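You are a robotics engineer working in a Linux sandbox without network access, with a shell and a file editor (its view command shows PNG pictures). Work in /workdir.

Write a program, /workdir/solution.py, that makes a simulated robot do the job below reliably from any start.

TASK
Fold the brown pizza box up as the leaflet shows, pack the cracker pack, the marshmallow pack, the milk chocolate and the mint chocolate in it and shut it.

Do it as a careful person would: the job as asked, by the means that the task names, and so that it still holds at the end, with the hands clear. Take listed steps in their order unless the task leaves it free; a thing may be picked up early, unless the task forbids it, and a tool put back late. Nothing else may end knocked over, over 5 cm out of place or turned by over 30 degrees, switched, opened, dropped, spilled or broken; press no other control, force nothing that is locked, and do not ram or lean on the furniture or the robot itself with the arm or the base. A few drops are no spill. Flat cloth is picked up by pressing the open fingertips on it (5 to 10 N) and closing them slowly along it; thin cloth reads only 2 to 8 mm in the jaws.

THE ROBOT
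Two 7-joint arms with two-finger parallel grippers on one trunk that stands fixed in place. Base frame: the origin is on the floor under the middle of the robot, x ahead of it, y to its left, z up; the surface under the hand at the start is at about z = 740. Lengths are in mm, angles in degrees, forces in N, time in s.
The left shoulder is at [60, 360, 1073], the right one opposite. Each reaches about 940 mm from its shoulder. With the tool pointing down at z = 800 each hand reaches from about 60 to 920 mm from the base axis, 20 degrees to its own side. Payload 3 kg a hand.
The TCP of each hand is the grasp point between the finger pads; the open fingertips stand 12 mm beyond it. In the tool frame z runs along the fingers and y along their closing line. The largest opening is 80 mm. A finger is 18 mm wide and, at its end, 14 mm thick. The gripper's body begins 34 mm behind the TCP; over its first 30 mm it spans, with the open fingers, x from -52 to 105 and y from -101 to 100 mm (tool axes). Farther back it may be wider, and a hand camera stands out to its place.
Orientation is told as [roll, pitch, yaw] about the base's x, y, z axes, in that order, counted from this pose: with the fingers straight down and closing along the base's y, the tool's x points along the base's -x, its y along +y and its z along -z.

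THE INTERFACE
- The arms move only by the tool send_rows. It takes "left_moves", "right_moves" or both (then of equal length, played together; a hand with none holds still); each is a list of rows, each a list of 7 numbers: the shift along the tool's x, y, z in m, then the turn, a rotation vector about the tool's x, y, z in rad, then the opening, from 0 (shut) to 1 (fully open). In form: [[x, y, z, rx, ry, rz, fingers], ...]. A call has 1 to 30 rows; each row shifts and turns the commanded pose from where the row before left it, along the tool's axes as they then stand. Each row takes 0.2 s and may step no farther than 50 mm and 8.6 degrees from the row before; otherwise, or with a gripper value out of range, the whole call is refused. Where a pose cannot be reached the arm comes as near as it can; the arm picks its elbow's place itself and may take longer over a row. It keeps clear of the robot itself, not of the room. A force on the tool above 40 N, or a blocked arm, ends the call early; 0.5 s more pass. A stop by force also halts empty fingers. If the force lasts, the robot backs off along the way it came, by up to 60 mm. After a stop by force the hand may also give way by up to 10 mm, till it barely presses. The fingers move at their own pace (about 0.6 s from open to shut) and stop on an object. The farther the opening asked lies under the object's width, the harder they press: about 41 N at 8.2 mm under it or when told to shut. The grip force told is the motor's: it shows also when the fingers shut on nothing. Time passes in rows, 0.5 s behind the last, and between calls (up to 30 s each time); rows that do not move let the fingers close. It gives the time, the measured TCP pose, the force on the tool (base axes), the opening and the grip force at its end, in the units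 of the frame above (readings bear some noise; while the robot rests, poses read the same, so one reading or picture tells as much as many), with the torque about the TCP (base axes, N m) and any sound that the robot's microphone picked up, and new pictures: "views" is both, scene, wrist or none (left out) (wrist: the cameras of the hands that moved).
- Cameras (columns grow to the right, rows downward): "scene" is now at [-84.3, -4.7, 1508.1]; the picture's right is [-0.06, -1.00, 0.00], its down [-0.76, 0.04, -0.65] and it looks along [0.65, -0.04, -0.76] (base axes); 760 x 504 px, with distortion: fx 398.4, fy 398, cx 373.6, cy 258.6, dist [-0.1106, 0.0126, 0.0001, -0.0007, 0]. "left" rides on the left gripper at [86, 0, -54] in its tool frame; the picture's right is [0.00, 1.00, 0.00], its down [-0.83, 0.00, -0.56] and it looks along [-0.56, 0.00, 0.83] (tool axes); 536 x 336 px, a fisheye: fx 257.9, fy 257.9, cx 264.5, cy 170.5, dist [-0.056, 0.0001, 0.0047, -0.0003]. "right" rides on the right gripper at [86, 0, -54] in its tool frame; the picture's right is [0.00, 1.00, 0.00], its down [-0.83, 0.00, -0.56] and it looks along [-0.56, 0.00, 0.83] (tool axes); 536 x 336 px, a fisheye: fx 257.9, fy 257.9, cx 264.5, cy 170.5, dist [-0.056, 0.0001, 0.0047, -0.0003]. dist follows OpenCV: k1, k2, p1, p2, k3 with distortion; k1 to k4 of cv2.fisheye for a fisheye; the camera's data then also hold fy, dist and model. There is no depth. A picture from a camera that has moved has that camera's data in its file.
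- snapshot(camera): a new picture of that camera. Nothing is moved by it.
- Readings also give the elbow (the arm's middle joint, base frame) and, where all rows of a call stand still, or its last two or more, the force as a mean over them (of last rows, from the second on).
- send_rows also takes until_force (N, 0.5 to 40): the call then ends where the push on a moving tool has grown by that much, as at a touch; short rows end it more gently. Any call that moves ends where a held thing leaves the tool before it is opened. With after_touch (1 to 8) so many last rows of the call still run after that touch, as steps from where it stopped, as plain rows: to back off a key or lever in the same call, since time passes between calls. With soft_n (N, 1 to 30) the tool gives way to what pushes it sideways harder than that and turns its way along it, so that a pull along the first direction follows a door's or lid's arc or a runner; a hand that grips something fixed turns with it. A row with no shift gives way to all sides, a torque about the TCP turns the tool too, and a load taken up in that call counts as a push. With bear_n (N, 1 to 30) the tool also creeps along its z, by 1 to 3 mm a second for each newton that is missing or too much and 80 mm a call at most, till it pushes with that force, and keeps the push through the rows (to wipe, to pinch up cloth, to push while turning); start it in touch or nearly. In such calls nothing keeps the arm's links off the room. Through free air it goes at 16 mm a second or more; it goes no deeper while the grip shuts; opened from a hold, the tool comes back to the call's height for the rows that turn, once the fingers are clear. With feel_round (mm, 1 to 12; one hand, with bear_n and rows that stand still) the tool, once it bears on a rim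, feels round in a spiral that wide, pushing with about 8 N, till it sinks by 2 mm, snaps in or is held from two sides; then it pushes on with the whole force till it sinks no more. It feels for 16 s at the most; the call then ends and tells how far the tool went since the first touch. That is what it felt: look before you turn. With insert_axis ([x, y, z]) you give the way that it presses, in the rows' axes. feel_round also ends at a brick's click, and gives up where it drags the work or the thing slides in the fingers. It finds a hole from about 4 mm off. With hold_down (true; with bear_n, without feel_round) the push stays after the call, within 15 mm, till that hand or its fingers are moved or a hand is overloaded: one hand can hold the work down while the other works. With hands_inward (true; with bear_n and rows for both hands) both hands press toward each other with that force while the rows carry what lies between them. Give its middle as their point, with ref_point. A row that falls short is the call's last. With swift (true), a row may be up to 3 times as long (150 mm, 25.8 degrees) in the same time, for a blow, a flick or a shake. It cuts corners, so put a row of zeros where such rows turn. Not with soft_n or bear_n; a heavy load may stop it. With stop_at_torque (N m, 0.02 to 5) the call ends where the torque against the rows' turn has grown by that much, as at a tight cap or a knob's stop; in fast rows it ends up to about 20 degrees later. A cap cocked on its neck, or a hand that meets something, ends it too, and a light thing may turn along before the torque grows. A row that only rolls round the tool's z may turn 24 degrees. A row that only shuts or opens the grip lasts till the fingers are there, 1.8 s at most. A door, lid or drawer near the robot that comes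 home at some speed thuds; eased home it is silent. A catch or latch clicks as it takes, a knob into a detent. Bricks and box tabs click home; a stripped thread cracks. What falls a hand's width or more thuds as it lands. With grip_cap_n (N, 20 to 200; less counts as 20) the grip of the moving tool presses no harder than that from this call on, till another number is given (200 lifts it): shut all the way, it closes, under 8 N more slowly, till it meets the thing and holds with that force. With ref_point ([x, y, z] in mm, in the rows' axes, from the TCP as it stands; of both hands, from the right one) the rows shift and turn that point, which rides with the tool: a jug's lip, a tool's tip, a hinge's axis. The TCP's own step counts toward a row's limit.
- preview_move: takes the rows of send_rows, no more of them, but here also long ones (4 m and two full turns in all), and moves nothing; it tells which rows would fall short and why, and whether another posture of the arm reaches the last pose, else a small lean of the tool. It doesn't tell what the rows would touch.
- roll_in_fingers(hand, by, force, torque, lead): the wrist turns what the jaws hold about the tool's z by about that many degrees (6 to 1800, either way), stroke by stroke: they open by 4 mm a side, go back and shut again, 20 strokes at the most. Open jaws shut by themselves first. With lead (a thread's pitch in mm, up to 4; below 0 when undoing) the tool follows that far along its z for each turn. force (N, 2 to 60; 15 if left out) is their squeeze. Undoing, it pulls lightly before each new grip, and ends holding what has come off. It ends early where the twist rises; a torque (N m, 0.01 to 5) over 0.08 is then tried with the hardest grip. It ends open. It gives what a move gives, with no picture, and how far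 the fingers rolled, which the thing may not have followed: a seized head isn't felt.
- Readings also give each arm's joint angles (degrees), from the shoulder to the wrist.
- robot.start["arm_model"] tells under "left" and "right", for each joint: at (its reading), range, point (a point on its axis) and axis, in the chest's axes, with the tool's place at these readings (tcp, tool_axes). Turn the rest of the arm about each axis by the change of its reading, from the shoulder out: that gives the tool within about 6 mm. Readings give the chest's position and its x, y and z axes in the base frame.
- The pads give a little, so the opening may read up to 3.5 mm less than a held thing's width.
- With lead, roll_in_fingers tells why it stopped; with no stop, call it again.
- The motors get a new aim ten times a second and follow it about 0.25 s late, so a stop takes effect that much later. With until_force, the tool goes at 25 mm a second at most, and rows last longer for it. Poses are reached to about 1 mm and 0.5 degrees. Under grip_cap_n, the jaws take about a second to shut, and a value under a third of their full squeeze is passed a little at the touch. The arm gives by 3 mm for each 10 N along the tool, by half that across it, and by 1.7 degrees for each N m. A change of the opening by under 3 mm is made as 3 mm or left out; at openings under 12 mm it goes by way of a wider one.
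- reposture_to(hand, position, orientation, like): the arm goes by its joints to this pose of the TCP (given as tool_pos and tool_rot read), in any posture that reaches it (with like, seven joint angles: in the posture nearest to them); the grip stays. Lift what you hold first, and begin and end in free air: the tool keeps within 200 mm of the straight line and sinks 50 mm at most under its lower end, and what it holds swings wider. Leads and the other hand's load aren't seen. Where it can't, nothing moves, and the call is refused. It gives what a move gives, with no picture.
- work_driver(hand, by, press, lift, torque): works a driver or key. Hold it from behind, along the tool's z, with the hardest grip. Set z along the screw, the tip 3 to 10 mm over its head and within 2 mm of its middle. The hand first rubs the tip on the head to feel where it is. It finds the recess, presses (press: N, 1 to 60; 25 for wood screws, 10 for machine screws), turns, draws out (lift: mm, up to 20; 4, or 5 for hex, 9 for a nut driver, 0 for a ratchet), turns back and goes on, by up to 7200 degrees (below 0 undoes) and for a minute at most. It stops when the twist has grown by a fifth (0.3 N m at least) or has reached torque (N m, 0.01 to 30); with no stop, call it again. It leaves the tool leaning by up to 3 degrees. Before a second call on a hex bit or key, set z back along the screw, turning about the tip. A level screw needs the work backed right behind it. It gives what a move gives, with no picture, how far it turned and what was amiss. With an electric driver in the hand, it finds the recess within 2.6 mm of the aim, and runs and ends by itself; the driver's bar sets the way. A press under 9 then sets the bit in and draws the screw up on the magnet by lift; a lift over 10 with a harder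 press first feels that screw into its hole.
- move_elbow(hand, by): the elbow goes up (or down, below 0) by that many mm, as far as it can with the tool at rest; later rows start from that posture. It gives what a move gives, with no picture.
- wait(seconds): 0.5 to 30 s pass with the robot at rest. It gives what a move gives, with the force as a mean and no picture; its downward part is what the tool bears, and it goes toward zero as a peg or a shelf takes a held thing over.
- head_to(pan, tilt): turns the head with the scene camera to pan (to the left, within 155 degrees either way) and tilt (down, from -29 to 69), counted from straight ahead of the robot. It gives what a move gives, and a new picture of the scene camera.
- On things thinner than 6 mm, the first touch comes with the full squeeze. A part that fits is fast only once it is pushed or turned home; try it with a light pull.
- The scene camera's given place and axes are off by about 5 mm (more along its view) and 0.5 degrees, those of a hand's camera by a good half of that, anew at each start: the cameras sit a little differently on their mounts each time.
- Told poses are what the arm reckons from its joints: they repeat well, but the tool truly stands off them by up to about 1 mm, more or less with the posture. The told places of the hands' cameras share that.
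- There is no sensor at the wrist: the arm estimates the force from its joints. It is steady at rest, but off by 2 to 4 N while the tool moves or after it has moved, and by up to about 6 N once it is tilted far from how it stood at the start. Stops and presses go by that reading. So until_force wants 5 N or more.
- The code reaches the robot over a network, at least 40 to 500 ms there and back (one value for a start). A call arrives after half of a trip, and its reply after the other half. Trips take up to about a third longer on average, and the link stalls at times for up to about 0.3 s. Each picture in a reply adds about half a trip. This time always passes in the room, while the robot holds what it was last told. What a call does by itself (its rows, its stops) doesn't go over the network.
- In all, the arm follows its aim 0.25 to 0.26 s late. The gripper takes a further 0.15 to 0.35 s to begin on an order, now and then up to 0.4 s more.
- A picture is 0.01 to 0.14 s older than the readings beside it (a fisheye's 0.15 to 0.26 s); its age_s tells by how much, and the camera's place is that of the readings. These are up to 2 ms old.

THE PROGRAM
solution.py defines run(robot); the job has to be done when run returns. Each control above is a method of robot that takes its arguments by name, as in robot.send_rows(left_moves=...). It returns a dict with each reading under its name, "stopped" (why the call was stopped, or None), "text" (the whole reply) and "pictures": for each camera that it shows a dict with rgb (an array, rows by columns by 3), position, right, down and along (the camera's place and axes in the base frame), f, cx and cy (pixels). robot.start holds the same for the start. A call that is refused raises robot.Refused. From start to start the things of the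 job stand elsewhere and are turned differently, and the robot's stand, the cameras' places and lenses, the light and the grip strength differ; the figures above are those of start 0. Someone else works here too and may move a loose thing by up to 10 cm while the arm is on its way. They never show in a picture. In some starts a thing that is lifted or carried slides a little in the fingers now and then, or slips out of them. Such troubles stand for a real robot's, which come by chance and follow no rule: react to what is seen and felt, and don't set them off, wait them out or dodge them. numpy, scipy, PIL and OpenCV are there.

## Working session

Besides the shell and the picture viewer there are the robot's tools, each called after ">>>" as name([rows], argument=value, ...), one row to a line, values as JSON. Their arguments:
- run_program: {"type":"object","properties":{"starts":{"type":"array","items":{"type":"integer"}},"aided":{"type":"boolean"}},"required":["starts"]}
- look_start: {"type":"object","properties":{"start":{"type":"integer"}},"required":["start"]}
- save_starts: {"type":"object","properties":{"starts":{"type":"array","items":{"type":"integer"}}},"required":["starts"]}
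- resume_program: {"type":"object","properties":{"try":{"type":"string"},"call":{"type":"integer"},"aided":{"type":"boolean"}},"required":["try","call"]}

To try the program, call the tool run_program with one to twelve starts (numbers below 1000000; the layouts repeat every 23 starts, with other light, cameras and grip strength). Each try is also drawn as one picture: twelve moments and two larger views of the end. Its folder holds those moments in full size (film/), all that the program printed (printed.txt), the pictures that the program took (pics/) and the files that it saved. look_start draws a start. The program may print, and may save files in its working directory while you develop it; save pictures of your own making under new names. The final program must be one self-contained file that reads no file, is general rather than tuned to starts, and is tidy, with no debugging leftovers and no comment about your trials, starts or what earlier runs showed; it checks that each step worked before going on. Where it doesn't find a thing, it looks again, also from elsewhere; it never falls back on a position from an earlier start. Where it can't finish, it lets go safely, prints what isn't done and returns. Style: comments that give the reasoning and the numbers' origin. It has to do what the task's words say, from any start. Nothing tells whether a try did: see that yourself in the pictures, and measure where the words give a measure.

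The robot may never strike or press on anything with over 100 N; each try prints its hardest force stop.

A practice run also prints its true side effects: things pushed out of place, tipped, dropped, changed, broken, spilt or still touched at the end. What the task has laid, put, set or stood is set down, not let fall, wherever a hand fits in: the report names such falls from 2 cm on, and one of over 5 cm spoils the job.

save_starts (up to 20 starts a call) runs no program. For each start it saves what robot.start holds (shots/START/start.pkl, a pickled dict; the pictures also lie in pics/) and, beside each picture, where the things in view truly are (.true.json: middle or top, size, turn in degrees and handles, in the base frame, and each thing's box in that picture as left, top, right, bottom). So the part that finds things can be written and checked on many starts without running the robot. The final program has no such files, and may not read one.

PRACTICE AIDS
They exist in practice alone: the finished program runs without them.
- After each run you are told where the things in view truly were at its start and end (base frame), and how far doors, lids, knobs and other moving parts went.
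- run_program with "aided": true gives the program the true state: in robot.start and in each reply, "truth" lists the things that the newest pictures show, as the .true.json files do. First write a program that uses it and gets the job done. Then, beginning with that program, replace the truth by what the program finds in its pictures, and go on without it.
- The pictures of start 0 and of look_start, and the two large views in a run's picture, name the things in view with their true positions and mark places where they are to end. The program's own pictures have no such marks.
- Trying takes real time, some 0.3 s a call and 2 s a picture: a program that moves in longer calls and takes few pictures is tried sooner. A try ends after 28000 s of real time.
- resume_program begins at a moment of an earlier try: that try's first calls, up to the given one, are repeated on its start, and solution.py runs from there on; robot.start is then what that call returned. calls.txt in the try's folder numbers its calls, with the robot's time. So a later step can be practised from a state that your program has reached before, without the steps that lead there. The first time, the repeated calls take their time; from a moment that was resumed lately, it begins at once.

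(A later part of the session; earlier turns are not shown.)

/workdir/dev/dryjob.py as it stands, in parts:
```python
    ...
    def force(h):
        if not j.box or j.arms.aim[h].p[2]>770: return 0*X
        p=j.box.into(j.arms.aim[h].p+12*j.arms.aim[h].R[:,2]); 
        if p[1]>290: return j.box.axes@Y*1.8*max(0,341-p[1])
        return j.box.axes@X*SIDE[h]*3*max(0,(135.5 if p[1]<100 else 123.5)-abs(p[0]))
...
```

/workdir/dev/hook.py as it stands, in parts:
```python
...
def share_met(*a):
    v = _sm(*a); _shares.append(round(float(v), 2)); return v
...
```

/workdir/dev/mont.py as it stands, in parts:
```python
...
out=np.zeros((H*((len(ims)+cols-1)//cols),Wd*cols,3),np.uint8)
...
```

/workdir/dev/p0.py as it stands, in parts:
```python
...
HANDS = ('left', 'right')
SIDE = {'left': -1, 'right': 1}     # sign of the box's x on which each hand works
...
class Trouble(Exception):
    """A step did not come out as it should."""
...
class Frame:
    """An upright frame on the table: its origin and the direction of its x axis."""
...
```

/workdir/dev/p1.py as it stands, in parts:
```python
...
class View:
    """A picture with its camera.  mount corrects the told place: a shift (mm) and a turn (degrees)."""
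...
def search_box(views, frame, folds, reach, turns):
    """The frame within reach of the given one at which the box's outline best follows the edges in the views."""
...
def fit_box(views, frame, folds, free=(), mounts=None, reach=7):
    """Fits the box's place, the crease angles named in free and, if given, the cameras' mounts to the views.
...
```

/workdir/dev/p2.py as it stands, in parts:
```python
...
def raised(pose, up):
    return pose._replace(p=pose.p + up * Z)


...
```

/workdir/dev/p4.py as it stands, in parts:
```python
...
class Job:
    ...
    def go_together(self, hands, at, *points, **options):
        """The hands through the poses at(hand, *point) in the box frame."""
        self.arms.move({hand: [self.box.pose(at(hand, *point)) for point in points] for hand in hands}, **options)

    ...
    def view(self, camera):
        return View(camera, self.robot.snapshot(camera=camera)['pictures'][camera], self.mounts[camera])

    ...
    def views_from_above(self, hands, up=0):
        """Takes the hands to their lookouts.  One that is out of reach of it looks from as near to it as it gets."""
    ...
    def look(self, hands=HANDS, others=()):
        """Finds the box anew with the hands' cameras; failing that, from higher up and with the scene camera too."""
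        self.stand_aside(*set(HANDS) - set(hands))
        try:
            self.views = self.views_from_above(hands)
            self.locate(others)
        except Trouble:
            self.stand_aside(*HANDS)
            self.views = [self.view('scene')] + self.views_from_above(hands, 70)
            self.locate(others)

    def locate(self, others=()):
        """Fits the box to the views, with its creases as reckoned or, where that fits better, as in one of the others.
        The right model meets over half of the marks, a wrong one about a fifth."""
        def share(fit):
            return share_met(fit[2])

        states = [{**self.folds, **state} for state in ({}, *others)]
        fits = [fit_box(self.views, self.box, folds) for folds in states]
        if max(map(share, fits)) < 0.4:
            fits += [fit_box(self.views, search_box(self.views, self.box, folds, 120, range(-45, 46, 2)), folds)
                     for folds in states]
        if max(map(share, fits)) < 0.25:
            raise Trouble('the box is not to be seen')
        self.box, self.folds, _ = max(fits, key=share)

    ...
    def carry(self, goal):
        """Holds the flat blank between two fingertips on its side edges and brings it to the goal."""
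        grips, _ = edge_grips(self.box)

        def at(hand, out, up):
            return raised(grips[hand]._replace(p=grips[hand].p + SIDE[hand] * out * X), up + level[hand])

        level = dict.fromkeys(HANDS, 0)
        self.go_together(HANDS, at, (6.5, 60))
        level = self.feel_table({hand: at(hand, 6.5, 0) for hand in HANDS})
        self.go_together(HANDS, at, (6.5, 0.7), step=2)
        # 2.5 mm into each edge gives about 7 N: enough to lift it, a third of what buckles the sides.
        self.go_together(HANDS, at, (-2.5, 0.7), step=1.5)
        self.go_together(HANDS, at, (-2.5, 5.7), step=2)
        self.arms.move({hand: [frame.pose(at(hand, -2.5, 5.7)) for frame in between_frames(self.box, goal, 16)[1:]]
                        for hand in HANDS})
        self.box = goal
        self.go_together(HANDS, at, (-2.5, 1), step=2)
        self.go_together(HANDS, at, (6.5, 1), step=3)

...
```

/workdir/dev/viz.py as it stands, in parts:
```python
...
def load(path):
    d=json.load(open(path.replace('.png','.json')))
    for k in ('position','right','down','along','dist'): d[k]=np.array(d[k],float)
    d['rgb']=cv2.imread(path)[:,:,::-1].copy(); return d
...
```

```bash
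cd /workdir; cat dev/p1b.py dev/p2.py
```

```text
def card_colour(view, frame):
    """The card's log colour in this camera, which takes out its colour cast."""
    logs = view.sample(view.logs, grid(frame, np.arange(-70, 71, 5), np.arange(-120, 280, 5), 2 * HALF))
    return np.nanmedian(logs.reshape(-1, 3), axis=0)


# Length, width and height, measured on the pictures.
PACKS = {'cracker pack': (105, 55, 22), 'marshmallow pack': (75, 52, 24),
         'milk chocolate': (70, 30, 16), 'mint chocolate': (70, 30, 16)}


def pack_mask(name, logs):
    """Where log colours, taken against the card's, are the pack's.  Each bound lies halfway between the
    pack's colour and the nearest of wood, card, paper and glare."""
    r, g, b = np.moveaxis(logs, 2, 0)
    red, yellow = r - g, g - b
    if name == 'cracker pack':
        return (red < -0.28) & (yellow < -0.42)
    if name == 'marshmallow pack':
        return (red - yellow > 0.3) & (red > -0.04) & (yellow < -0.12) & (r > np.nanmedian(r) - 0.7)
    if name == 'mint chocolate':
        return (red < -0.25) & (yellow - red > 0.2)
    # Wood in deep shade has the orange pack's hue, but is dark.
    return (yellow + 0.55 * (r - np.nanmedian(r)) > 0.42) & (red > 0.08) & (yellow > 0.1)


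def find_pack(view, card, name, around, reach, cell=1.0):
    """The frame (x along its length) of the pack that lies on the level of around, within reach; else None."""
    length, width, height = PACKS[name]
    span = np.arange(-reach, reach + cell, cell)
    points = grid(around, span, span, height)
    logs = view.sample(view.logs, points) - card
    if not np.isfinite(logs).any():
        return None
    mask = cv2.morphologyEx(pack_mask(name, logs).astype(np.uint8), cv2.MORPH_OPEN, np.ones((2, 2), np.uint8))
    size = int(9 / cell) | 1                    # bridges the lettering
    mask = cv2.morphologyEx(mask, cv2.MORPH_CLOSE, cv2.getStructuringElement(cv2.MORPH_ELLIPSE, (size, size)))
    patches = sorted(cv2.findContours(mask, cv2.RETR_EXTERNAL, cv2.CHAIN_APPROX_NONE)[0], key=cv2.contourArea)[-6:]
    patches = [patch for patch in patches if cv2.contourArea(patch) * cell ** 2 > 0.04 * length * width]
    best = 1, None
    # Glare may cut a pack's patch in two.
    for contour in patches + [np.concatenate(pair) for pair in itertools.combinations(patches, 2)]:
        if cv2.contourArea(cv2.convexHull(contour)) * cell ** 2 < 0.6 * length * width:
            continue
        rim = points[contour[:, 0, 1], contour[:, 0, 0]] - around.axes @ vec(cell / 2, cell / 2, 0)
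        _, _, angle = cv2.minAreaRect(rim[:, :2].astype(np.float32))
        for yaw in (angle, angle + 90):
            frame = Frame(*rim.mean(0)[:2], around.origin[2], yaw)
            local, eye = frame.into(rim)[:, :2], frame.into(view.eye)
            low, high, size = local.min(0), local.max(0), vec(length, width)
            # The sides that face the camera may show in the mask; the far edges are the top's own.
            near = np.where(eye[:2] < low, low, np.where(eye[:2] > high, high, eye[:2])) - eye[:2]
            sides = abs(near) * height / eye[2]
            extra = high - low + cell - size
            misfit = np.max(np.maximum(-extra, extra - sides) / (4 + 2 * cell + 0.05 * size))
            middle = (low + high) / 2 + np.sign(near) * extra.clip(0, sides) / 2
            if misfit < best[0]:
                best = misfit, frame.moved(*middle, 0)
    return best[1]


def find_table(view, frame):
    """The corner of the table near the flat blank, as a frame whose x and y run along its edges."""
    cell, half, piece = 2, 220, 10
    span = np.arange(-half, half + 1) * cell
    points = grid(frame, span, span)
    blank = np.zeros(points.shape[:2], np.uint8)
    for panel in PANELS.values():
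        cv2.fillConvexPoly(blank, np.round(np.array(panel[4]) / cell + half).astype(np.int32), 1)
    # The top differs from floor and wall now in lightness, now only in hue.
    logs = view.sample(view.logs, points) - card_colour(view, frame)
    image = logs @ np.array([(0.5, 3), (0.5, -3), (0, 0)], np.float32)
    # Left out: the blank, the packs with their shadows, and the robot's own stand, which reaches to x = 160.
    packs = np.any([pack_mask(name, logs) for name in PACKS], 0).astype(np.uint8)
    packs = cv2.dilate(cv2.erode(packs, np.ones((4, 4), np.uint8)), np.ones((25, 25), np.uint8))
    image[(cv2.dilate(blank, np.ones((7, 7), np.uint8)) + packs > 0) | (points[..., 0] < 190)] = math.nan

    def steps(angle):
        """The contrast at each step along rays, 20 mm wide, that run in this direction."""
        warp = cv2.getRotationMatrix2D((half, half), angle, 1)
        turned = cv2.warpAffine(image, warp, blank.shape, borderValue=(math.nan,) * 4)[:-1]
        change = np.pad(turned[:, 4:] - turned[:, :-4], ((0, 0), (2, 2), (0, 0)))
        return np.linalg.norm(change.reshape(-1, piece, 2 * half + 1, 2).mean(1), axis=-1).clip(0, 0.4)

    def corner(angle):
        """The top is smooth, so its edge is the first line, 80 to 340 mm out, that two thirds of the rays on
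        it cross.  The wood's grain stays below the bound."""
        rays, offsets = (steps(angle), steps(angle + 90)[::-1]), [40, 40]
        for k in (0, 1, 0, 1):
            on_top = rays[k][:(half + offsets[1 - k]) // piece, half + 40:half + 170]
            count = np.isfinite(on_top).sum(0)
            profile = np.where(count >= 8, np.sort(on_top, 0)[count // 3, np.arange(len(count))], 0)
            first = np.argmax(profile > 0.1)
            if profile[first] <= 0.1:
                return None
            offsets[k] = 40 + first + profile[first:first + 4].argmax()
        return frame.moved(0, 0, angle).moved(offsets[0] * cell, offsets[1] * cell, 180)

    # All long lines in sight, of the top, its frame and the floor's boards, run along the table's edges.
    angle = max(np.arange(0, 90, 1.0), key=lambda a: sum(np.sum(np.nansum(steps(a + b), 0) ** 3) for b in (0, 90)))
    corners = [c for c in map(corner, angle + np.arange(0, 360, 90)) if c]
    return min(corners, key=lambda c: c.origin[0], default=None)


# ---------------------------------------------------------------------------------------------------
# The arms
# ---------------------------------------------------------------------------------------------------
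TIP = 12                            # the fingertips stand this far beyond the TCP
FINGER_X, FINGER_Y = 9, 14          # half a finger's width, and its thickness at the tip
DOWN = np.diag([-1.0, 1.0, -1.0])   # the tool's axes at the orientation [0, 0, 0]
SHOULDER = {hand: vec(60, -360 * k, 1073) for hand, k in SIDE.items()}
# From the arm model: upper arm and forearm span 719 mm, the wrist's middle lies 210 mm behind the TCP and
# 88 mm beside the tool's axis, and joint 7 turns from -209 to 119.
STRETCH = 705


class Slip(Trouble):
    """What the jaws held has left them."""


def hand_at(tip, along, camera, opening=0):
    """The pose with the middle of the fingertips at tip, the fingers along a direction and the camera to a side."""
    z = unit(along)
    x = unit(camera - z * (z @ camera))
    return Pose(np.asarray(tip, float) - TIP * z, np.array([x, np.cross(z, x), z]).T, opening)


def corner_at(point, outward, lean=0, camera=1):
    """Shut fingers whose lower edge is at the point, ready to push against outward.  The hand leans outward by
    lean; its camera is on the outer side (1) or the inner one (-1)."""
    across = outward * cos(lean) - Z * sin(lean)
    return hand_at(point + FINGER_X * across, -Z * cos(lean) - outward * sin(lean), camera * across)


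def raised(pose, up):
    return pose._replace(p=pose.p + up * Z)


def drawn_back(pose, distance):
    return pose._replace(p=pose.p - distance * pose.R[:, 2])


def reach_of(hand, pose):
    """How far the arm has to span for the pose (p may be many points), and about where its joint 7 then stands."""
    x, y, z = np.moveaxis((SHOULDER[hand] - pose.p) @ pose.R, -1, 0)
    twist = wrap(45 - SIDE[hand] * np.degrees(np.arctan2(y, x)), 360) - 45
    beyond, radius = twist - np.clip(twist, -203, 113), np.hypot(x, y)
    return np.sqrt((z + 210) ** 2 + radius ** 2 + 88 ** 2 - 2 * 88 * radius * cos(beyond)), twist


class Arms:
    """Moves the hands through poses in the base frame.  Keeps the commanded poses, from which rows count."""

    def __init__(self, robot):
        self.robot, self.reply, self.clicks = robot, robot.start, 0
        self.carrying = None            # the hand that holds a pack
        self.aim = {hand: self.measured(hand) for hand in HANDS}

    def measured(self, hand):
        R = Rotation.from_euler('xyz', self.reply[hand + '_tool_rot'], degrees=True).as_matrix() @ DOWN
        return Pose(vec(*self.reply[hand + '_tool_pos']), R, self.opening(hand))

    def opening(self, hand):
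        return self.reply[hand + '_opening']

    def force(self, hand):
        return vec(*self.reply[hand + '_contact_force'])

    def note(self, reply):
        self.reply = reply
        self.clicks += reply['text'].count('click')

    def wait(self, seconds):
        self.note(self.robot.wait(seconds=seconds))

    def take_measured(self, hand):
        """After a stop, rows count from where the arm stands, less what it gives under its load (by the data sheet)."""
        p, R, _ = self.measured(hand)
        load = self.force(hand) @ R * (np.linalg.norm(self.force(hand)) > 5)
        self.aim[hand] = Pose(p - R @ (load * (0.15, 0.15, 0.3)), R, self.aim[hand].opening)

    def reposture(self, hand, pose, elbow_out=True):
        """Goes to a pose in free air, in a set posture: rows alone let the posture drift.  With the elbows out
        and low, both hands can work close together.  Says whether the robot could do it."""
        span, twist = reach_of(hand, pose)
        x, y, _ = pose.p - SHOULDER[hand]
        bearing, elbow = SIDE[hand] * math.degrees(math.atan2(y, x)), min(250 - span / 4, 150)
        like = ([bearing - 80, 35, 88, elbow, -42, 55, twist + 30] if elbow_out else
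                [bearing, span / 4 - 112, 0, elbow, 0, 50, twist])
        rpy = Rotation.from_matrix(pose.R @ DOWN).as_euler('xyz', degrees=True)
        try:
            self.note(self.robot.reposture_to(hand=hand, position=pose.p.tolist(), orientation=rpy.tolist(),
                                              like=[float(angle) for angle in like]))
        except self.robot.Refused:
            return False
        self.take_measured(hand)
        return not self.reply['stopped']

    def track(self, paths, step=40, rows=1):
        """Cuts straight moves through the poses into rows of at most step mm and 8 degrees, alike for both hands."""
        tracks, last = {hand: [] for hand in paths}, self.aim
        for poses in zip(*paths.values()):
            goals = dict(zip(paths, poses))
            shifts = {h: goal.p - last[h].p for h, goal in goals.items()}
            turns = {h: Rotation.from_matrix(last[h].R.T @ goal.R) for h, goal in goals.items()}
            n = math.ceil(max(rows, *(np.linalg.norm(s) / step for s in shifts.values()),
                              *(math.degrees(t.magnitude()) / 8 for t in turns.values())) - 1e-6)
            for h, goal in goals.items():
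                tracks[h] += [Pose(last[h].p + shifts[h] * k / n,
                                   last[h].R @ Rotation.from_rotvec(turns[h].as_rotvec() * k / n).as_matrix(),
                                   goal.opening) for k in range(1, n + 1)]
            last = goals
        return tracks

    def send(self, tracks, **options):
        """One call.  Gives the number of the row in which it was stopped, or 0."""
        for hand, track in tracks.items():
            options[hand + '_moves'] = [
                [*(a.R.T @ (b.p - a.p) / 1000).tolist(), *Rotation.from_matrix(a.R.T @ b.R).as_rotvec().tolist(),
                 float(np.clip(b.opening / 80, 0, 1))] for a, b in zip([self.aim[hand]] + track, track)]
        self.note(self.robot.send_rows(**options))
        self.aim.update({hand: track[-1] for hand, track in tracks.items()})
        stopped = self.reply['stopped']
        for hand in HANDS:
            if stopped or hand + ' hand out of reach' in self.reply['text']:
                self.take_measured(hand)
        # No pack is under 30 mm wide.  Card that snaps over between the jaws is told as a loss too, but is none.
        if self.carrying and ('held thing' in (stopped or '') or self.opening(self.carrying) < 10):
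            self.carrying = None
            raise Slip('the pack slipped out')
        row = re.search(r'row (\d+)', stopped or '')
        return int(row[1]) if row else int(bool(stopped))

    def move(self, paths, step=40, rows=1, **options):
        """Moves the hands through their lists of poses.  A brief peak of force stops the robot and makes both
        hands give way; they then rejoin their paths a little before that row.  A third stop is a real obstacle."""
        tracks, stops = self.track(paths, step, rows), 0
        goals = {hand: track[-1] for hand, track in tracks.items()}
        while any(tracks.values()):
            before = dict(self.aim)
            row = self.send({hand: track[:30] for hand, track in tracks.items()}, **options)
            if row:
                stops += 0.5 if 'held thing' in self.reply['stopped'] else 1
                if stops >= 3:
                    raise Trouble(self.reply['stopped'])
                length = len(max(tracks.values(), key=len))
                tracks = {h: ([before[h]] + tracks.get(h, [before[h]] * length))[max(row - 3, 0):] for h in HANDS}
                rejoin = self.track({hand: track[:1] for hand, track in tracks.items()}, step=6)
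                tracks = {hand: rejoin[hand] + track[1:] for hand, track in tracks.items()}
            else:
                rest = {hand: track[30:] for hand, track in tracks.items()}
                tracks = self.track(rest, 45)
        if any(np.linalg.norm(self.aim[hand].p - goal.p) > 1 for hand, goal in goals.items()):
            self.send({hand: track[:30] for hand, track in self.track({h: [g] for h, g in goals.items()}, step).items()})
            if any(np.linalg.norm(self.aim[hand].p - goal.p) > 8 for hand, goal in goals.items()):
                raise Trouble('a pose is out of reach')

    def lower(self, hand, pose, force):
        """Goes to the pose unless it meets this force on the way.  Says whether it got there."""
        return not self.send(self.track({hand: [pose]}, step=5), until_force=force)
```

```bash
cd /workdir; cat dev/p3.py; sed -n 278,292p dev/p4.py
```

```text
# ---------------------------------------------------------------------------------------------------
# Room on the table.  The table's frame has its origin at the near corner, x toward the back and y to the left.
# ---------------------------------------------------------------------------------------------------
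DEPTH = 530                         # the leaflet stands at the back of the table, 575 mm from the front edge
MARGIN = 4                          # between a finger and what lies beside it; a pack is placed to about 2 mm
Grasp = namedtuple('Grasp', 'hand pose width plain twist')  # the pose is told in the pack's frame; twist is joint 7


def on_table(table, points):
    """How far the points lie inside the table's edges."""
    return table.into(points)[..., :2].min(-1)


def block(frame, half_width, front, back, height):
    return frame.moved(0, (front + back) / 2, 0), (2 * half_width, back - front, height)


def standing_box(frame):
    """What stands up of the box once its walls, wings and flap are folded."""
    return [block(frame, 82, -87, 87, 51), block(frame, 78, 87, FLAP_Y + 30, 42)]


def walls_around(frame):
    """The same for a pack that lies in the box or on its lid.  The walls are made thick toward the outside, so that
    none passes between the points by which a hand is tested."""
    sides = [block(frame.moved(k * 96, 0, 0), 20, -87, FLAP_Y, 51) for k in (-1, 1)]
    return sides + [block(frame, 82, y, y + depth, 51) for y, depth in ((-116, 40), (78, 20), (FLAP_Y, 40))]


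def top_at(point, blocks):
    """The height of the topmost block under the point, or the table's."""
    return max([TABLE_Z] + [frame.origin[2] + size[2] for frame, size in blocks
                            if (abs(frame.into(point))[:2] < vec(*size[:2]) / 2).all()])


def clearance(points, blocks):
    """The distance of each point from the nearest block: (the frame under its middle, its size)."""
    gaps = [np.linalg.norm((abs(frame.into(points)) - vec(*size) / (2, 2, 1)).clip(0), axis=-1) for frame, size in blocks]
    return np.min(gaps + [np.full(points.shape[:-1], 100.0)], 0)


def footprint(name):
    length, width, _ = PACKS[name]
    return np.array([(x * length / 2, y * width / 2, 0) for x in np.linspace(-1, 1, 5) for y in (-1, 0, 1)])


def hand_points(pose):
    """Points on the fingers, which flare to 28 mm, and on the underside of the gripper's body and its camera."""
    fingers = [(x, k * (pose.opening / 2 + y), z) for x in (-FINGER_X, 0, FINGER_X) for k in (-1, 1)
               for y, z in ((0, TIP), (7, TIP), (FINGER_Y, TIP), (21, 2), (28, -8))]
    body = [(x, y, z) for x in (-31, 31) for y in range(-100, 101, 25) for z in (-34, -70)]
    return pose.p + np.array(fingers + body + [(-52, 0, -34), (-52, 0, -70), (105, 0, -40)]) @ pose.R.T


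@functools.cache
def ways_to_grasp(name):
    """(cost, pose in the pack's frame, width between the jaws), the cheapest first.  A plain grasp, from straight above
    across the middle, costs nothing.  The others lean, take the pack by an end or askew, and so reach 140 mm farther."""
    ways = []
    for quarter, lean, end, skew, tilt in itertools.product(
            range(4), (0, 15, 30, 45, -15, -25), (0, 0.7, 1, -0.7, -1), (0, 12, -12, 25, -25), (0, 10, -10)):
        length, width = PACKS[name][:2][::-1 if quarter % 2 else 1]
        between = width / cos(skew) + 2 * FINGER_X * abs(sin(skew))
        if between > 75 or end * lean < 0:
            continue
        place = Frame(0, 0, 0, 90 * quarter).moved(-end * (length / 2 - 1 - width / 2 * abs(sin(skew))), 0, skew)
        R = turn(X, tilt) @ turn(Y, -lean) @ np.diag([1.0, -1.0, -1.0])
        # Upright fingertips end a third of the way up the pack; leaning ones keep 4 mm off the table.
        tip = max(PACKS[name][2] / 3, 4 + FINGER_X * abs(sin(lean)) + (between / 2 + 20) * abs(sin(tilt)))
        cost = abs(lean) / 12 + 3 * abs(end) + abs(skew) / 6 + abs(tilt) / 2.5 + max(0, between - 60) / 2.5
        ways.append((cost, place.pose(Pose((tip + TIP * cos(lean)) * Z, R, min(80, between + 18))), width))
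    return sorted(ways, key=lambda way: way[0])


def best_grasp(name, pack, blocks, margin=MARGIN):
    """The cheapest grasp that an arm reaches and that keeps the hand off the blocks, with its cost."""
    best = math.inf, None
    for cost, local, width in ways_to_grasp(name):
        if cost > best[0]:
            break
        pose = pack.pose(local)
        for hand in HANDS:
            span, twist = reach_of(hand, pose)
            # The left hand is the one that packs, and its joint 7 stands at -45 to 45 over the box.
            total = (cost + 0.8 * max(0, span - STRETCH + 5) + (hand == 'right')
                     + abs(twist) / 500 + max(0, abs(twist + 45) - 158) / 3)
            if span < 716 and total < best[0] and clearance(hand_points(pose), blocks).min() > margin:
                best = total, Grasp(hand, local, width, cost == 0 and hand == 'left' and span < STRETCH + 3, twist)
    return best


def free_spot(name, pack, grasp, table, keep_off, others, later):
    """Where to lay the pack: off the blocks keep_off, with room for the hand among the others, and where the left hand
    can take it plainly among the blocks that stand later."""
    shifts = grid(Frame(0, 0, 0, 0), np.arange(300, 850, 8), np.arange(-250, 700, 8)).reshape(-1, 1, 3)
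    shifts = shifts[(on_table(table, shifts) > 30)[:, 0] & (table.into(shifts)[:, 0, 0] < DEPTH - 50)]
    plain = ways_to_grasp(name)[0][1]
    best = math.inf, None
    for angle in (0, 30, -30, 60, -60, 90, -90):
        frame = Frame(0, 0, TABLE_Z, pack.yaw + angle)
        outline, held = frame.out(footprint(name)) + shifts, frame.pose(grasp.pose)
        room = np.minimum(clearance(outline, keep_off + others), on_table(table, outline)).min(1)
        hand = np.minimum(clearance(hand_points(held) + shifts, others).min(1),
                          clearance(hand_points(frame.pose(plain)) + shifts, later).min(1))
        span, twist = reach_of(grasp.hand, held._replace(p=held.p + shifts[:, 0]))
        distance = np.linalg.norm((shifts[:, 0] - SHOULDER['left'])[:, :2], axis=1)
        cost = ((14 - room).clip(0) + (8 - hand).clip(0) - room.clip(0, 35) / 15
                + (span - STRETCH).clip(0) + (420 - span).clip(0)
                + (abs(twist + 45) - 150).clip(0) + (abs(twist - grasp.twist) - 150).clip(0)
                + (distance - 765).clip(0) / 4 + np.linalg.norm((shifts[:, 0] - pack.origin)[:, :2], axis=1) / 120 + abs(angle) / 90)
        if cost.min() < best[0]:
            best = cost.min(), Frame(*shifts[cost.argmin(), 0, :2], TABLE_Z, frame.yaw)
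    return best


def place_box(table, poses, supported, overhanging=(), near=None):
    """The box frame at which the arms reach these (hand, pose), the supported points (x, y, margin) lie on the
    table and the overhanging ones beyond it.  Best is square to the robot, a little to the right of its middle."""
    shifts = grid(Frame(0, 0, 0, 0), np.arange(420, 620, 3), np.arange(-280, 140, 3)).reshape(-1, 3)
    best = math.inf, None
    for yaw in np.arange(-125, -84, 5) if near is None else near.yaw + np.arange(-25, 26, 5):
        frame = Frame(0, 0, TABLE_Z, yaw)
        cost = np.linalg.norm(shifts - (480, -115, 0), axis=1) / 50 + abs(yaw + 90) / 4
        if near is not None:
            cost += np.linalg.norm((shifts - near.origin)[:, :2], axis=1) / 25 + abs(yaw - near.yaw) / 4
        for hand, pose in poses:
            pose = frame.pose(pose)
            pose = pose._replace(p=pose.p + shifts)
            # An arm follows less closely when nearly stretched.  Nearer than 360 mm to its own shoulder,
            # it swings its wrist inward, toward the other one.
            span = reach_of(hand, pose)[0]
            cost += (span - STRETCH + 10).clip(0) + (span - STRETCH + 30).clip(0) / 10
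            cost += (table.into(pose.p)[:, 0] - DEPTH + 30).clip(0)
            cost += (360 - np.linalg.norm((pose.p - SHOULDER[hand])[:, :2], axis=1)).clip(0)
        for sign, points in ((1, supported), (-1, overhanging)):
            for x, y, margin in points:
                cost += (margin - sign * on_table(table, frame.out((x, y, 0)) + shifts)).clip(0)
        if cost.min() < best[0]:
            best = cost.min(), Frame(*shifts[cost.argmin(), :2], TABLE_Z, yaw)
    return best[1]


def apart(a, b, lever=200):
    """How far two frames are apart, with their turn counted at this distance."""
    return np.linalg.norm(a.origin - b.origin) + lever * abs(math.radians(wrap(a.yaw - b.yaw)))


def between_frames(a, b, step):
    return [a.toward(b, share) for share in np.linspace(0, 1, int(apart(a, b) / step) + 2)]


# ---------------------------------------------------------------------------------------------------
# Poses at the box, in the box frame
# ---------------------------------------------------------------------------------------------------
SET = 0.57                          # a crease springs back to this share of the angle to which it was bent
SIDE_Y, WING_Y = 25, 227            # where the fingers push: the flat blank balances at the first


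def lookout(hand):
    """High over the hand's own side; its camera then sees the whole box."""
    return hand_at((SIDE[hand] * 130, 40, 220), -Z, SIDE[hand] * X, 80)


def edge_grip(hand, frame, y, tilt):
    """Shut fingers on the table against the side edge of the blank, leaning by tilt toward their shoulder."""
    outward, point = SIDE[hand] * X, vec(SIDE[hand] * (FLOOR_X + WALL), y, 0)
    pose = corner_at(point, outward, -3)
    Q = turn(unit(np.cross(Z, frame.into(SHOULDER[hand]) - point)), tilt)
    pose = Pose(point + Q @ (pose.p - point), Q @ pose.R, 0)
    return raised(pose, -(pose.p + pose.R @ vec(0, 0, TIP))[2] + abs(pose.R[2, :2]) @ (FINGER_X, FINGER_Y))


def edge_grips(frame):
    """The grip on both edges that is nearest to the point of balance and in reach, and its y."""
    for y, tilt in ((SIDE_Y, 0), (SIDE_Y, 6), (-40, 6), (-100, 6), (-100, 12), (-100, 17)):
        grips = {hand: edge_grip(hand, frame, y, 0) for hand in HANDS}
        for hand in HANDS:
            if reach_of(hand, frame.pose(grips[hand]))[0] > STRETCH - 8:
                grips[hand] = edge_grip(hand, frame, y, tilt)
        if all(reach_of(hand, frame.pose(grip))[0] < STRETCH - 8 for hand, grip in grips.items()):
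            break
    return grips, y


class Rims:
    """The two sides, the two wings or the flap, and the poses of the fingers that fold them.  The creases lie hinge
    away from the point middle.  Each is bent to peak degrees for hold seconds, and should then stay at enough."""

    def __init__(self, names, middle, hinge, width, peak, hold, enough):
        self.names, self.middle, self.hinge, self.width = names, middle, hinge, width
        self.peak, self.hold, self.enough = peak, hold, enough
        self.pair, self.edge, self.foot = len(names) == 2, hinge + width, (hinge + HALF, 3, 0)
        self.outward = {hand: PANELS[name][3] for hand, name in names.items()}
        self.level = dict.fromkeys(names, 0)

    def finger(self, hand, x, z, lean=-6):
        way = self.outward[hand]
        return corner_at(self.middle + x * way + (z + self.level[hand]) * Z, way, lean, 1 if self.pair else -1)

    def behind(self, angle):
        """x, z and lean for a finger behind a rim at this angle.  Up to the upright its side pushes the rim's edge,
        11.5 mm above its tip; beyond that its corner pushes the rim's face."""
        along = self.width - (angle >= 90) * np.interp(angle, (90, 140), (11.5, 7.5))
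        x, z = self.hinge + along * cos(angle) + HALF * sin(angle), HALF + along * sin(angle) - HALF * cos(angle)
        if angle < 90:
            return x, max(z - 11.5, 1), 0
        return x, z, min(0.4 * (angle - 90), 20) if self.pair else -3


def on_lid(back, lid, along, inside=0.0):
    """The point so far along the lid from its crease and so far off its inner side, at these two crease angles."""
    slope = back + lid
    return vec(0, FLOOR_Y + BACK * cos(back) + along * cos(slope) - inside * sin(slope),
               HALF + BACK * sin(back) + along * sin(slope) + inside * cos(slope))


def on_flap(back, lid, flap, along, inside=0.0):
    slope = back + lid + flap
    return on_lid(back, lid, LID) + along * vec(0, cos(slope), sin(slope)) + inside * vec(0, -sin(slope), cos(slope))


def rear_finger_at(point, lean=0):
    """The wide open right hand with the tip of its rear pad at the point; the front finger is lower by lean."""
    return hand_at(point - 40 * vec(0, cos(lean), sin(lean)), vec(0, sin(lean), -cos(lean)), X, 80)


def backstop(x, y, z):
    """The left hand's shut fingers behind the back wall, leaning out of the right hand's way."""
    return corner_at(vec(x, y + FINGER_X, z), vec(-sin(40), cos(40), 0), 35)


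def front_clamp(x=0, z=10, lean=0, opening=30):
    """The left hand astride the finished front wall."""
    return hand_at((x, -80.5, z), -Z * cos(lean) + X * sin(lean), -X, opening)


def plan_places(table):
    """Where the box is to lie for its walls, for its flap, and for packing and shutting."""
    squeezes = [(h, corner_at(vec(SIDE[h] * x, y, 0), SIDE[h] * X, -6)) for h in HANDS for x, y in ((131, SIDE_Y), (119, WING_Y))]
    ears = [(h, hand_at((SIDE[h] * x, y, 31), -Z, SIDE[h] * X)) for h in HANDS for x, y in ((79, -123), (125, -75))]
    # The front wall is lifted from beyond the table's edge, while its crease lies on the table.
    walls = place_box(table, squeezes + ears, [(0, -FLOOR_Y, 20), (-131, SIDE_Y, 10), (131, SIDE_Y, 10)],
                      [(x, TIP_Y + 7, 14) for x in (-FINGER_Y, 0, FINGER_Y)])
    flap = [('right', corner_at(vec(0, FLAP_Y + RIM + 5, 0), Y, -6, -1)), ('left', front_clamp())]
    shut = [('right', hand_at((0, FLAP_Y + 13, 16), -Z, X)), ('right', rear_finger_at(vec(0, -20, 50))),
            ('left', backstop(-25, 100, 32))]
    corners = [(-FLOOR_X, -87, 10), (FLOOR_X, -87, -25)]        # the left one gets pressed down
    flap_place = place_box(table, flap, [(0, -50, 5), (0, FLAP_Y + RIM, 30)], near=walls)
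    return walls, flap_place, place_box(table, shut, corners, near=flap_place)
        inside = top_at(self.packs[name].origin, self.supports()) > TABLE_Z
        return self.blocks_beside(name) + (walls_around if inside else standing_box)(self.box)

    def blocks_later(self, name):
        """What will be in the hand's way when the packs go in."""
        return self.blocks_beside(name) + standing_box(self.box if self.folds else self.places[2])

    def grasp_for(self, name, margin=MARGIN):
        return best_grasp(name, self.packs[name], self.blocks_now(name), margin)

    def lies_handy(self, name):
        grasp = best_grasp(name, self.packs[name], self.blocks_later(name))[1]
        return grasp and grasp.plain

    def spot_for(self, name, grasp, keep_off):
```

```bash
cd /workdir; python3 - <<'E'
import re
s=open('dev/p4.py').read()
s=s.replace('''        """Finds the box anew with the hands' cameras; failing that, from higher up and with the scene camera too."""''',
'''        """Finds the box anew with the hands' cameras; failing that, all over the table and with the scene camera too."""''')
s=s.replace('''            self.views = [self.view('scene')] + self.views_from_above(hands, 70)
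            self.locate(others)

    def locate(self, others=()):''','''            self.views = [self.view('scene')] + self.views_from_above(hands, 70)
            self.locate(others, 270, 100)

    def locate(self, others=(), reach=120, turns=45):''')
s=s.replace('''            fits += [fit_box(self.views, search_box(self.views, self.box, folds, 120, range(-45, 46, 2)), folds)
                     for folds in states]''','''            fits += [fit_box(self.views, search_box(self.views, self.box, folds, reach, range(-turns, turns + 1, 2)), folds)
                     for folds in states]''')
s=s.replace('''            return raised(grips[hand]._replace(p=grips[hand].p + SIDE[hand] * out * X), up + level[hand])

''','''            return raised(grips[hand]._replace(p=grips[hand].p + SIDE[hand] * out * X), up + level[hand])

        def squeeze():
            return sum(SIDE[hand] * self.arms.force(hand) @ self.box.axes[:, 0] for hand in HANDS) / 2

''')
s=s.replace('''        self.go_together(HANDS, at, (6.5, 0.7), step=2)
''','''        self.go_together(HANDS, at, (6.5, 0.7), step=2)
        idle = squeeze()
''')
s=s.replace('''        self.go_together(HANDS, at, (-2.5, 5.7), step=2)
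''','''        self.go_together(HANDS, at, (-2.5, 5.7), step=2)
        if squeeze() - idle < 1.5:
            raise Trouble('the blank slipped from the fingertips')
''')
open('dev/p4.py','w').write(s)
E
cat > /tmp/t1.py <<'E'
import pickle,time
exec(open('/workdir/dev/vt.py').read())
L=pickle.load(open('/workdir/runs/057_start51/looks.pkl','rb'))
for l in L[-2:]:
    views=[View(n,p,l['mounts'][n]) for n,p in l['pics']]
    fr=Frame(*l['box']); t=time.time()
    f,_,c=fit_box(views,search_box(views,fr,{},270,range(-100,101,2)),{})
    print([v.name for v in views],f.origin,f.yaw,share_met(c),l['truth']['brown pizza box']['centre'],l['truth']['brown pizza box']['yaw'],time.time()-t)
E
python3 /tmp/t1.py
awk '/>> fold_wings/{c=1} />> fold_flap/{c=0} c' runs/057_start68/log.txt | cut -c1-200 | sed -e 's/ est .*//; s/ o0.0//g' | grep -v snapshot | head -120
```

```text
['left', 'right'] [ 541.34 -109.77  740.  ] -147.16227254390486 0.5928489042675894 [540.0, -110.0, 741.0] -147.0 1.7502334117889404
['scene', 'left', 'right'] [ 541.44 -109.88  740.  ] -147.2347894547057 0.7058388765705839 [540.0, -110.0, 741.0] -147.0 2.503793716430664
  >> fold_wings
    >> fold_pair wing
      >> keep_place
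      >> raise_rims
195 t470 L7R7 | [-126, 227, 73] F[-1, 2, 1] | [127, 227, 73] F[1, -3, -1] 
        >> feel_table
196 t472 L3R3 | [-127, 227, 17] F[0, 0, 1] | [126, 227, 18] F[0, -2, -1] 
197 t474 L8R8 | [-127, 228, 13] F[-1, 1, 3] | [127, 228, 13] F[1, -1, 0] 
        >> buckle
198 t476 L2R2 | [-125, 227, 14] F[0, 1, 0] | [125, 228, 14] F[1, 0, -1] 
199 t478 L7R7 | [-121, 228, 14] F[-5, 1, 1] | [122, 228, 14] F[5, -2, -1] 
200 t480 L2R2 | [-121, 228, 14] F[-7, 1, 2] | [122, 228, 14] F[7, -2, -1] 
201 t481 L1R1 | [-121, 228, 14] F[-7, 1, 2] | [122, 228, 14] F[8, -2, -1] 
202 t483 L5R5 | [-121, 228, 21] F[-8, 1, -1] | [122, 227, 21] F[9, -2, -2] 
203 t486 L6R6 | [-121, 230, 20] F[-15, 1, 0] | [122, 228, 21] F[16, -2, -2] 
204 t488 L4R4 | [-121, 230, 20] F[-18, 0, 0] | [121, 229, 21] F[19, -2, 0] 
205 t489 L3R3 | [-120, 230, 21] F[-21, 0, -1] | [121, 229, 20] F[21, -1, 0] 
206 t491 L2R2 | [-120, 231, 21] F[-22, -1, 0] | [121, 229, 20] F[22, 0, 0] 
207 t492 L1R1 | [-120, 231, 21] F[-24, 0, 0] | [121, 229, 21] F[24, -1, 1] 
208 t497 L20R20 | [-103, 230, 48] F[-8, 5, 7] | [103, 229, 48] F[11, -2, 7] 
209 t500 L6R6 | [-115, 227, 37] F[1, -1, 0] | [116, 227, 36] F[0, -2, -1] 
210 t501 L3R3 | [-123, 228, 40] F[1, 1, 0] | [123, 228, 40] F[-1, -1, -2] 
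211 t503 L2R2 | [-128, 227, 37] F[3, 1, 2] | [128, 227, 36] F[-1, -3, -1] 
212 t505 L6R6 | [-121, 228, 17] F[1, 0, 1] | [121, 228, 17] F[-1, -2, 0] 
213 t507 L3R3 | [-119, 227, 23] F[-2, 0, -1] | [119, 228, 22] F[3, -1, -1] 
        >> push_over left
214 t514 L30 | [-60, 228, 31] F[-3, -1, 4] | [121, 228, 23] F[6, -2, 1] 
215 t515 L3 | [-57, 228, 26] F[-3, 1, 4] | [120, 228, 23] F[5, -2, 1] 
216 t520 wait  | [-57, 228, 26] F[-2, 1, 4] | [120, 228, 23] F[5, -2, 1] 
217 t522 L9 | [-84, 228, 44] F[1, 1, 0] | [118, 228, 22] F[-1, -1, -1] 
218 t525 L7 | [-84, 227, 17] F[0, 0, 0] | [119, 228, 22] F[0, -1, -1] 
        >> push_over right
      MOVED brown pizza box [495, -100, 741] [498, -84, 749] since 218 tilt 6
219 t532 R30 | [-94, 231, 19] F[-19, 0, 6] | [72, 230, 30] F[24, -1, 3] 
      MOVED brown pizza box [498, -84, 749] [496, -73, 748] since 219 tilt 5
220 t534 R3 | [-87, 229, 21] F[-7, 0, 7] | [61, 228, 24] F[10, -1, -1] 
221 t538 wait  | [-87, 229, 21] F[-7, 0, 7] | [61, 228, 24] F[10, -1, -1] 
222 t540 R9 | [-84, 228, 19] F[-1, 2, 3] | [83, 228, 45] F[2, 0, -2] 
223 t543 R7 | [-85, 228, 19] F[-2, 0, 4] | [84, 228, 17] F[1, -1, 2] 
224 t546 L8R8 | [-128, 228, 26] F[0, 2, 1] | [128, 227, 25] F[2, -2, -1] 
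225 t547 L2R2 | [-128, 227, 104] F[1, 1, 1] | [128, 227, 103] F[-1, -2, -2] 
      >> rims_stand
        >> look
226 t549 L1R1 | [-128, 227, 122] F[0, 1, 1] | [128, 227, 121] F[1, -2, -1] 
227 t552 L6R6 | [-129, 41, 232] F[-1, 1, 0] o79.6 | [130, 41, 234] F[1, 0, -1] o80.0 
228 t554 reposture_to left | [-130, 41, 232] F[0, 1, 1] o79.6 | [130, 41, 234] F[1, 0, -1] o80.0 [-32, 34, 74, 117, -39, 59, -29] 
229 t556 reposture_to right | [-130, 40, 232] F[1, 0, 0] o79.6 | [130, 40, 232] F[1, -2, 0] o80.0 [-76, 29, 94, 134, -37, 54, -48] 
          >> locate
231 t556 ['fold_wings'] box [496, -100, -90] err [-28.3, 0.4, 0.9] share [0.42] true {'right side': 89, 'right back ear': 85, 'right front ear': 90, 'front wall': 89, 'wall top': 88, 'inner wall': 92,
        >> measure left wing
      measured left wing 24 q 0.16
      -> left wing 60
        >> measure right wing
      measured right wing 108 q 0.05
      -> right wing 60
      >> keep_place
      >> raise_rims
232 t562 L7R7 | [-128, 226, 72] F[0, 0, 0] | [126, 227, 72] F[2, -2, 1] 
        >> feel_table
233 t564 L3R3 | [-128, 225, 16] F[1, 1, 1] | [126, 227, 17] F[1, -2, 0] 
234 t567 L7R7 | [-128, 225, 14] F[0, 1, 4] | [127, 227, 13] F[1, -1, -1] 
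235 t570 L10R10 | [-108, 226, 34] F[-1, 1, 0] | [107, 227, 34] F[1, 0, 0] 
236 t572 L3R3 | [-103, 225, 37] F[0, 1, -1] | [102, 227, 37] F[0, -2, -1] 
        >> push_over left
      MOVED brown pizza box [496, -74, 742] [489, -89, 741] since 236 tilt 0
237 t578 L24 | [-58, 225, 22] F[1, 1, 1] | [102, 227, 37] F[0, -3, 0] 
238 t582 wait  | [-58, 225, 22] F[1, 1, 0] | [102, 227, 37] F[0, -3, 0] 
239 t585 L9 | [-84, 225, 43] F[1, 2, 1] | [102, 227, 37] F[1, -3, 0] 
240 t587 L7 | [-85, 225, 15] F[2, 0, 1] | [102, 227, 37] F[1, -3, 0] 
        >> push_over right
241 t593 R24 | [-86, 225, 15] F[2, 1, 0] | [57, 227, 22] F[1, -1, 0] 
242 t597 wait  | [-85, 225, 15] F[2, 1, 0] | [57, 227, 22] F[1, -1, 0] 
243 t600 R9 | [-86, 225, 15] F[1, 2, -1] | [83, 227, 42] F[0, -1, 0] 
244 t603 R7 | [-85, 225, 15] F[1, 1, 0] | [84, 227, 15] F[-1, -3, 0] 
245 t606 L8R8 | [-129, 226, 24] F[2, 0, -1] | [128, 227, 24] F[-1, -2, -3] 
246 t607 L2R2 | [-128, 226, 102] F[1, 0, -2] | [128, 227, 101] F[1, -1, -1] 
      >> rims_stand
        >> look
247 t608 L1R1 | [-129, 226, 117] F[1, 0, -2] | [128, 227, 118] F[1, -2, -4] 
248 t611 L6R6 | [-130, 40, 231] F[0, 0, 0] o80.0 | [130, 41, 232] F[2, -1, 0] o80.0 
249 t613 reposture_to left | [-130, 39, 232] F[-1, 1, 0] o80.0 | [130, 41, 232] F[2, -1, 0] o80.0 [-32, 34, 74, 116, -39, 60, -29] 
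250 t615 reposture_to right | [-130, 40, 232] F[0, 0, 0] o80.0 | [130, 40, 232] F[0, 0, 0] o80.0 [-76, 28, 93, 134, -35, 53, -49] 
          >> locate
252 t615 ['fold_wings'] box [491, -91, -102] err [-0.4, 0.8, 0.0] share [0.55, 0.36] true {'right side': 89, 'right back ear': 85, 'right front ear': 90, 'front wall': 89, 'wall top': 88, 'inner wall'
        >> measure left wing
      measured left wing 102 q 0.66
      -> left wing 102
        >> measure right wing
      measured right wing 18 q 0.43
      -> right wing 19
      >> keep_place
      >> raise_rims
253 t622 L7R7 | [-126, 228, 72] F[-1, 0, 0] | [128, 227, 73] F[-1, -1, 2] 
        >> feel_table
254 t624 L3R3 | [-126, 228, 17] F[1, 1, 1] | [127, 227, 18] F[0, -1, -1] 
255 t627 L9R9 | [-126, 227, 14] F[-1, -1, 5] | [127, 228, 13] F[0, -2, 3] 
256 t630 L10 | [-84, 228, 15] F[-1, 1, 0] | [127, 228, 13] F[0, -2, 3] 
257 t632 R3 | [-84, 227, 15] F[0, 1, 0] | [123, 227, 12] F[2, -1, -1] 
258 t633 R2 | [-84, 227, 15] F[0, 1, 0] | [122, 228, 16] F[1, -1, -2] 
        >> push_over right
259 t640 R30 | [-86, 227, 16] F[-4, 1, 0] | [64, 228, 32] F[5, 1, 1] 
260 t642 R5 | [-86, 227, 16] F[-3, 1, 0] | [58, 228, 24] F[5, -2, 4] 
261 t646 wait  | [-86, 227, 16] F[-3, 2, 0] | [58, 228, 24] F[4, -1, 4] 
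262 t649 R9 | [-84, 227, 16] F[0, 1, 0] | [84, 227, 43] F[-1, 0, -1] 
263 t651 R7 | [-84, 227, 16] F[0, 1, 0] | [86, 227, 15] F[1, -1, 0] 
264 t654 L8R8 | [-127, 227, 24] F[1, 2, -1] | [129, 228, 24] F[-3, -1, 0] 
265 t656 L2R2 | [-127, 228, 101] F[1, 1, 0] | [128, 228, 102] F[0, 1, -1] 
      >> rims_stand
        >> look
266 t658 L1R1 | [-128, 227, 119] F[0, 1, -1] | [128, 228, 120] F[1, -1, -1] 
267 t661 L6R6 | [-131, 41, 231] F[0, 1, -1] o80.0 | [131, 40, 232] F[2, -2, 0] o80.0 
268 t663 reposture_to left | [-130, 40, 232] F[-1, 1, -1] o80.0 | [130, 40, 232] F[2, -1, 0] o80.0 [-30, 39, 72, 112, -42, 62, -41] 
269 t665 reposture_to right | [-130, 40, 232] F[-1, 1, 0] o80.0 | [130, 40, 232] F[-1, -1, 0] o80.0 [-79, 44, 99, 138, -51, 62, -25] 
          >> locate
271 t665 ['fold_wings'] box [491, -90, -103] err [0.4, 0.2, 0.5] share [0.72] true {'right side': 89, 'right back ear': 85, 'right front ear': 90, 'front wall': 89, 'wall top': 88, 'inner wall': 92, '
        >> measure left wing
      measured left wing 102 q 0.67
      -> left wing 102
        >> measure right wing
      measured right wing 87 q 0.42
```

```bash
cd /workdir; python3 - <<'E'
import glob,re
for f in sorted(glob.glob('runs/05[0-7]_*/log.txt')):
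    L=open(f).read().split('\n'); out=[]; step=''
    for i,l in enumerate(L):
        m=re.search(r'>> fold_(pair \w+|flap)',l)
        if m: step=m[1][-4:]
        if '>> push_over' in l:
            k=i+1
            while not re.match(r'\d',L[k]): k+=1
            F=re.findall(r'F\[(-?\d+), (-?\d+), (-?\d+)\]',L[k])
            out.append(f"{step}{l.split()[-1][0]}:{F[0][0]}/{F[1][0]}")
    if out: print(f.split('/')[1],*out)
E
sed -n '/^208 /,/^225 /p' runs/057_start68/calls.txt | head -5; python3 dev/mont.py 057_start68 'pics/*.png' 1 1 0; ls runs/057_start68/pics | tr '\n' ' ' | cut -c1-1500
```

```text
051_start11 sidel:-7/5 sider:-4/9
051_start17 sidel:-10/7 sider:-7/7 wingl:-5/5 wingr:-6/5 flapr:-2/-1
051_start21 sidel:-7/5 sider:-6/10
051_start4 sidel:-7/6 sider:-6/9 wingl:-5/6 wingr:-4/5 flapr:2/0
052_start15 sidel:-7/3 sider:-7/6
052_start17 sidel:-8/6 sider:-8/8
052_start18 sidel:-9/6 sider:-6/7
052_start7 sidel:-7/6 sider:-4/9
053_start13 sidel:-7/5 sider:-4/8
053_start20 sidel:-9/7 sider:-6/10
053_start30 sidel:-9/4 sider:-5/7
053_start40 sidel:-9/6 sider:-8/10
054_start2 sidel:-6/4 sider:-6/8
054_start20 sidel:-7/7 sider:-5/9
054_start3 sidel:-9/4 sider:-5/7
055_start1 sidel:-8/5 sider:-6/8 wingl:-4/5 wingr:-3/5 flapr:1/-2
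055_start11 sidel:-6/5 sider:-4/6 wingl:-3/5 wingr:-3/6 flapr:2/1
055_start14 sidel:-7/4 sider:-4/6 wingl:-4/3 wingr:-6/5 flapr:0/0
055_start21 sidel:-7/6 sider:-8/11 wingl:-3/5 wingr:-4/3 flapr:1/-1
056_start10 sidel:-9/4 sider:-5/5
056_start12 sidel:-6/6 sider:-7/6
056_start22 sidel:-8/5 sider:-6/7
056_start44 sidel:-6/4 sider:-5/9
056_start5 sidel:-9/5 sider:-7/9
056_start7 sidel:-8/5 sider:-4/6
056_start8 sidel:-8/7 sider:-6/10
056_start9 sidel:-8/5 sider:-5/7
057_start48 sidel:-8/7 sider:-7/9 wingl:-5/6 wingr:-3/7 flapr:0/1
057_start49 sidel:-10/5 sider:-5/10 wingl:-24/18 wingr:-5/5 flapr:-1/-1
057_start53 sidel:-11/6 sider:-8/10 wingl:-4/5 wingr:-6/4 flapr:1/0
057_start55 sidel:-8/5 sider:-8/9 wingl:-6/5 wingr:-4/4 flapr:1/1
057_start62 sidel:-10/5 sider:-4/8 wingl:-6/5 wingr:-5/3 flapr:-1/0
057_start65 sidel:-10/5 sider:-6/8 wingl:-7/3 wingr:-5/4 flapr:0/0
057_start68 sidel:-8/5 sider:-4/5 wingl:-3/6 wingr:-19/24 wingl:1/0 wingr:2/1 wingr:-4/5 flapr:1/-2
208 497.2 s send_rows
209 499.6 s send_rows
210 501.3 s send_rows
211 502.8 s send_rows
212 505.0 s send_rows
55 files
000_left.json 000_left.png 000_right.json 000_right.png 000_scene.json 000_scene.png 003_scene.json 003_scene.png 004_scene.json 004_scene.png 009_left.json 009_left.png 010_right.json 010_right.png 014_left.json 014_left.png 015_right.json 015_right.png 021_left.json 021_left.png 035_left.json 035_left.png 042_right.json 042_right.png 057_right.json 057_right.png 063_left.json 063_left.png 077_left.json 077_left.png 083_left.json 083_left.png 084_right.json 084_right.png 102_left.json 102_left.png 103_right.json 103_right.png 142_left.json 142_left.png 143_right.json 143_right.png 161_left.json 161_left.png 162_right.json 162_right.png 180_left.json 180_left.png 182_right.json 182_right.png 230_left.json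 230_left.png 231_right.json 231_right.png 271_left.json 271_left.png 272_right.json 272_right.png 293_left.json 293_left.png 294_right.json 294_right.png 314_left.json 314_left.png 315_right.json 315_right.png 351_left.json 351_left.png 352_right.json 352_right.png 356_left.json 356_left.png 367_left.json 367_left.png 371_left.json 371_left.png 374_left.json 374_left.png 385_left.json 385_left.png 389_left.json 389_left.png 392_left.json 392_left.png 394_left.json 394_left.png 397_scene.json 397_scene.png 400_left.json 400_left.png 402_left.json 402_left.png 412_left.json 412_left.png 415_left.json 415_left.png 418_left.json 418_left.png 429_left.json 429_left.png 432_left.json 432_left.png 436_left.json 436_left.png 437_right.json 437_right.png 472_left.json 472_left.png 47
```

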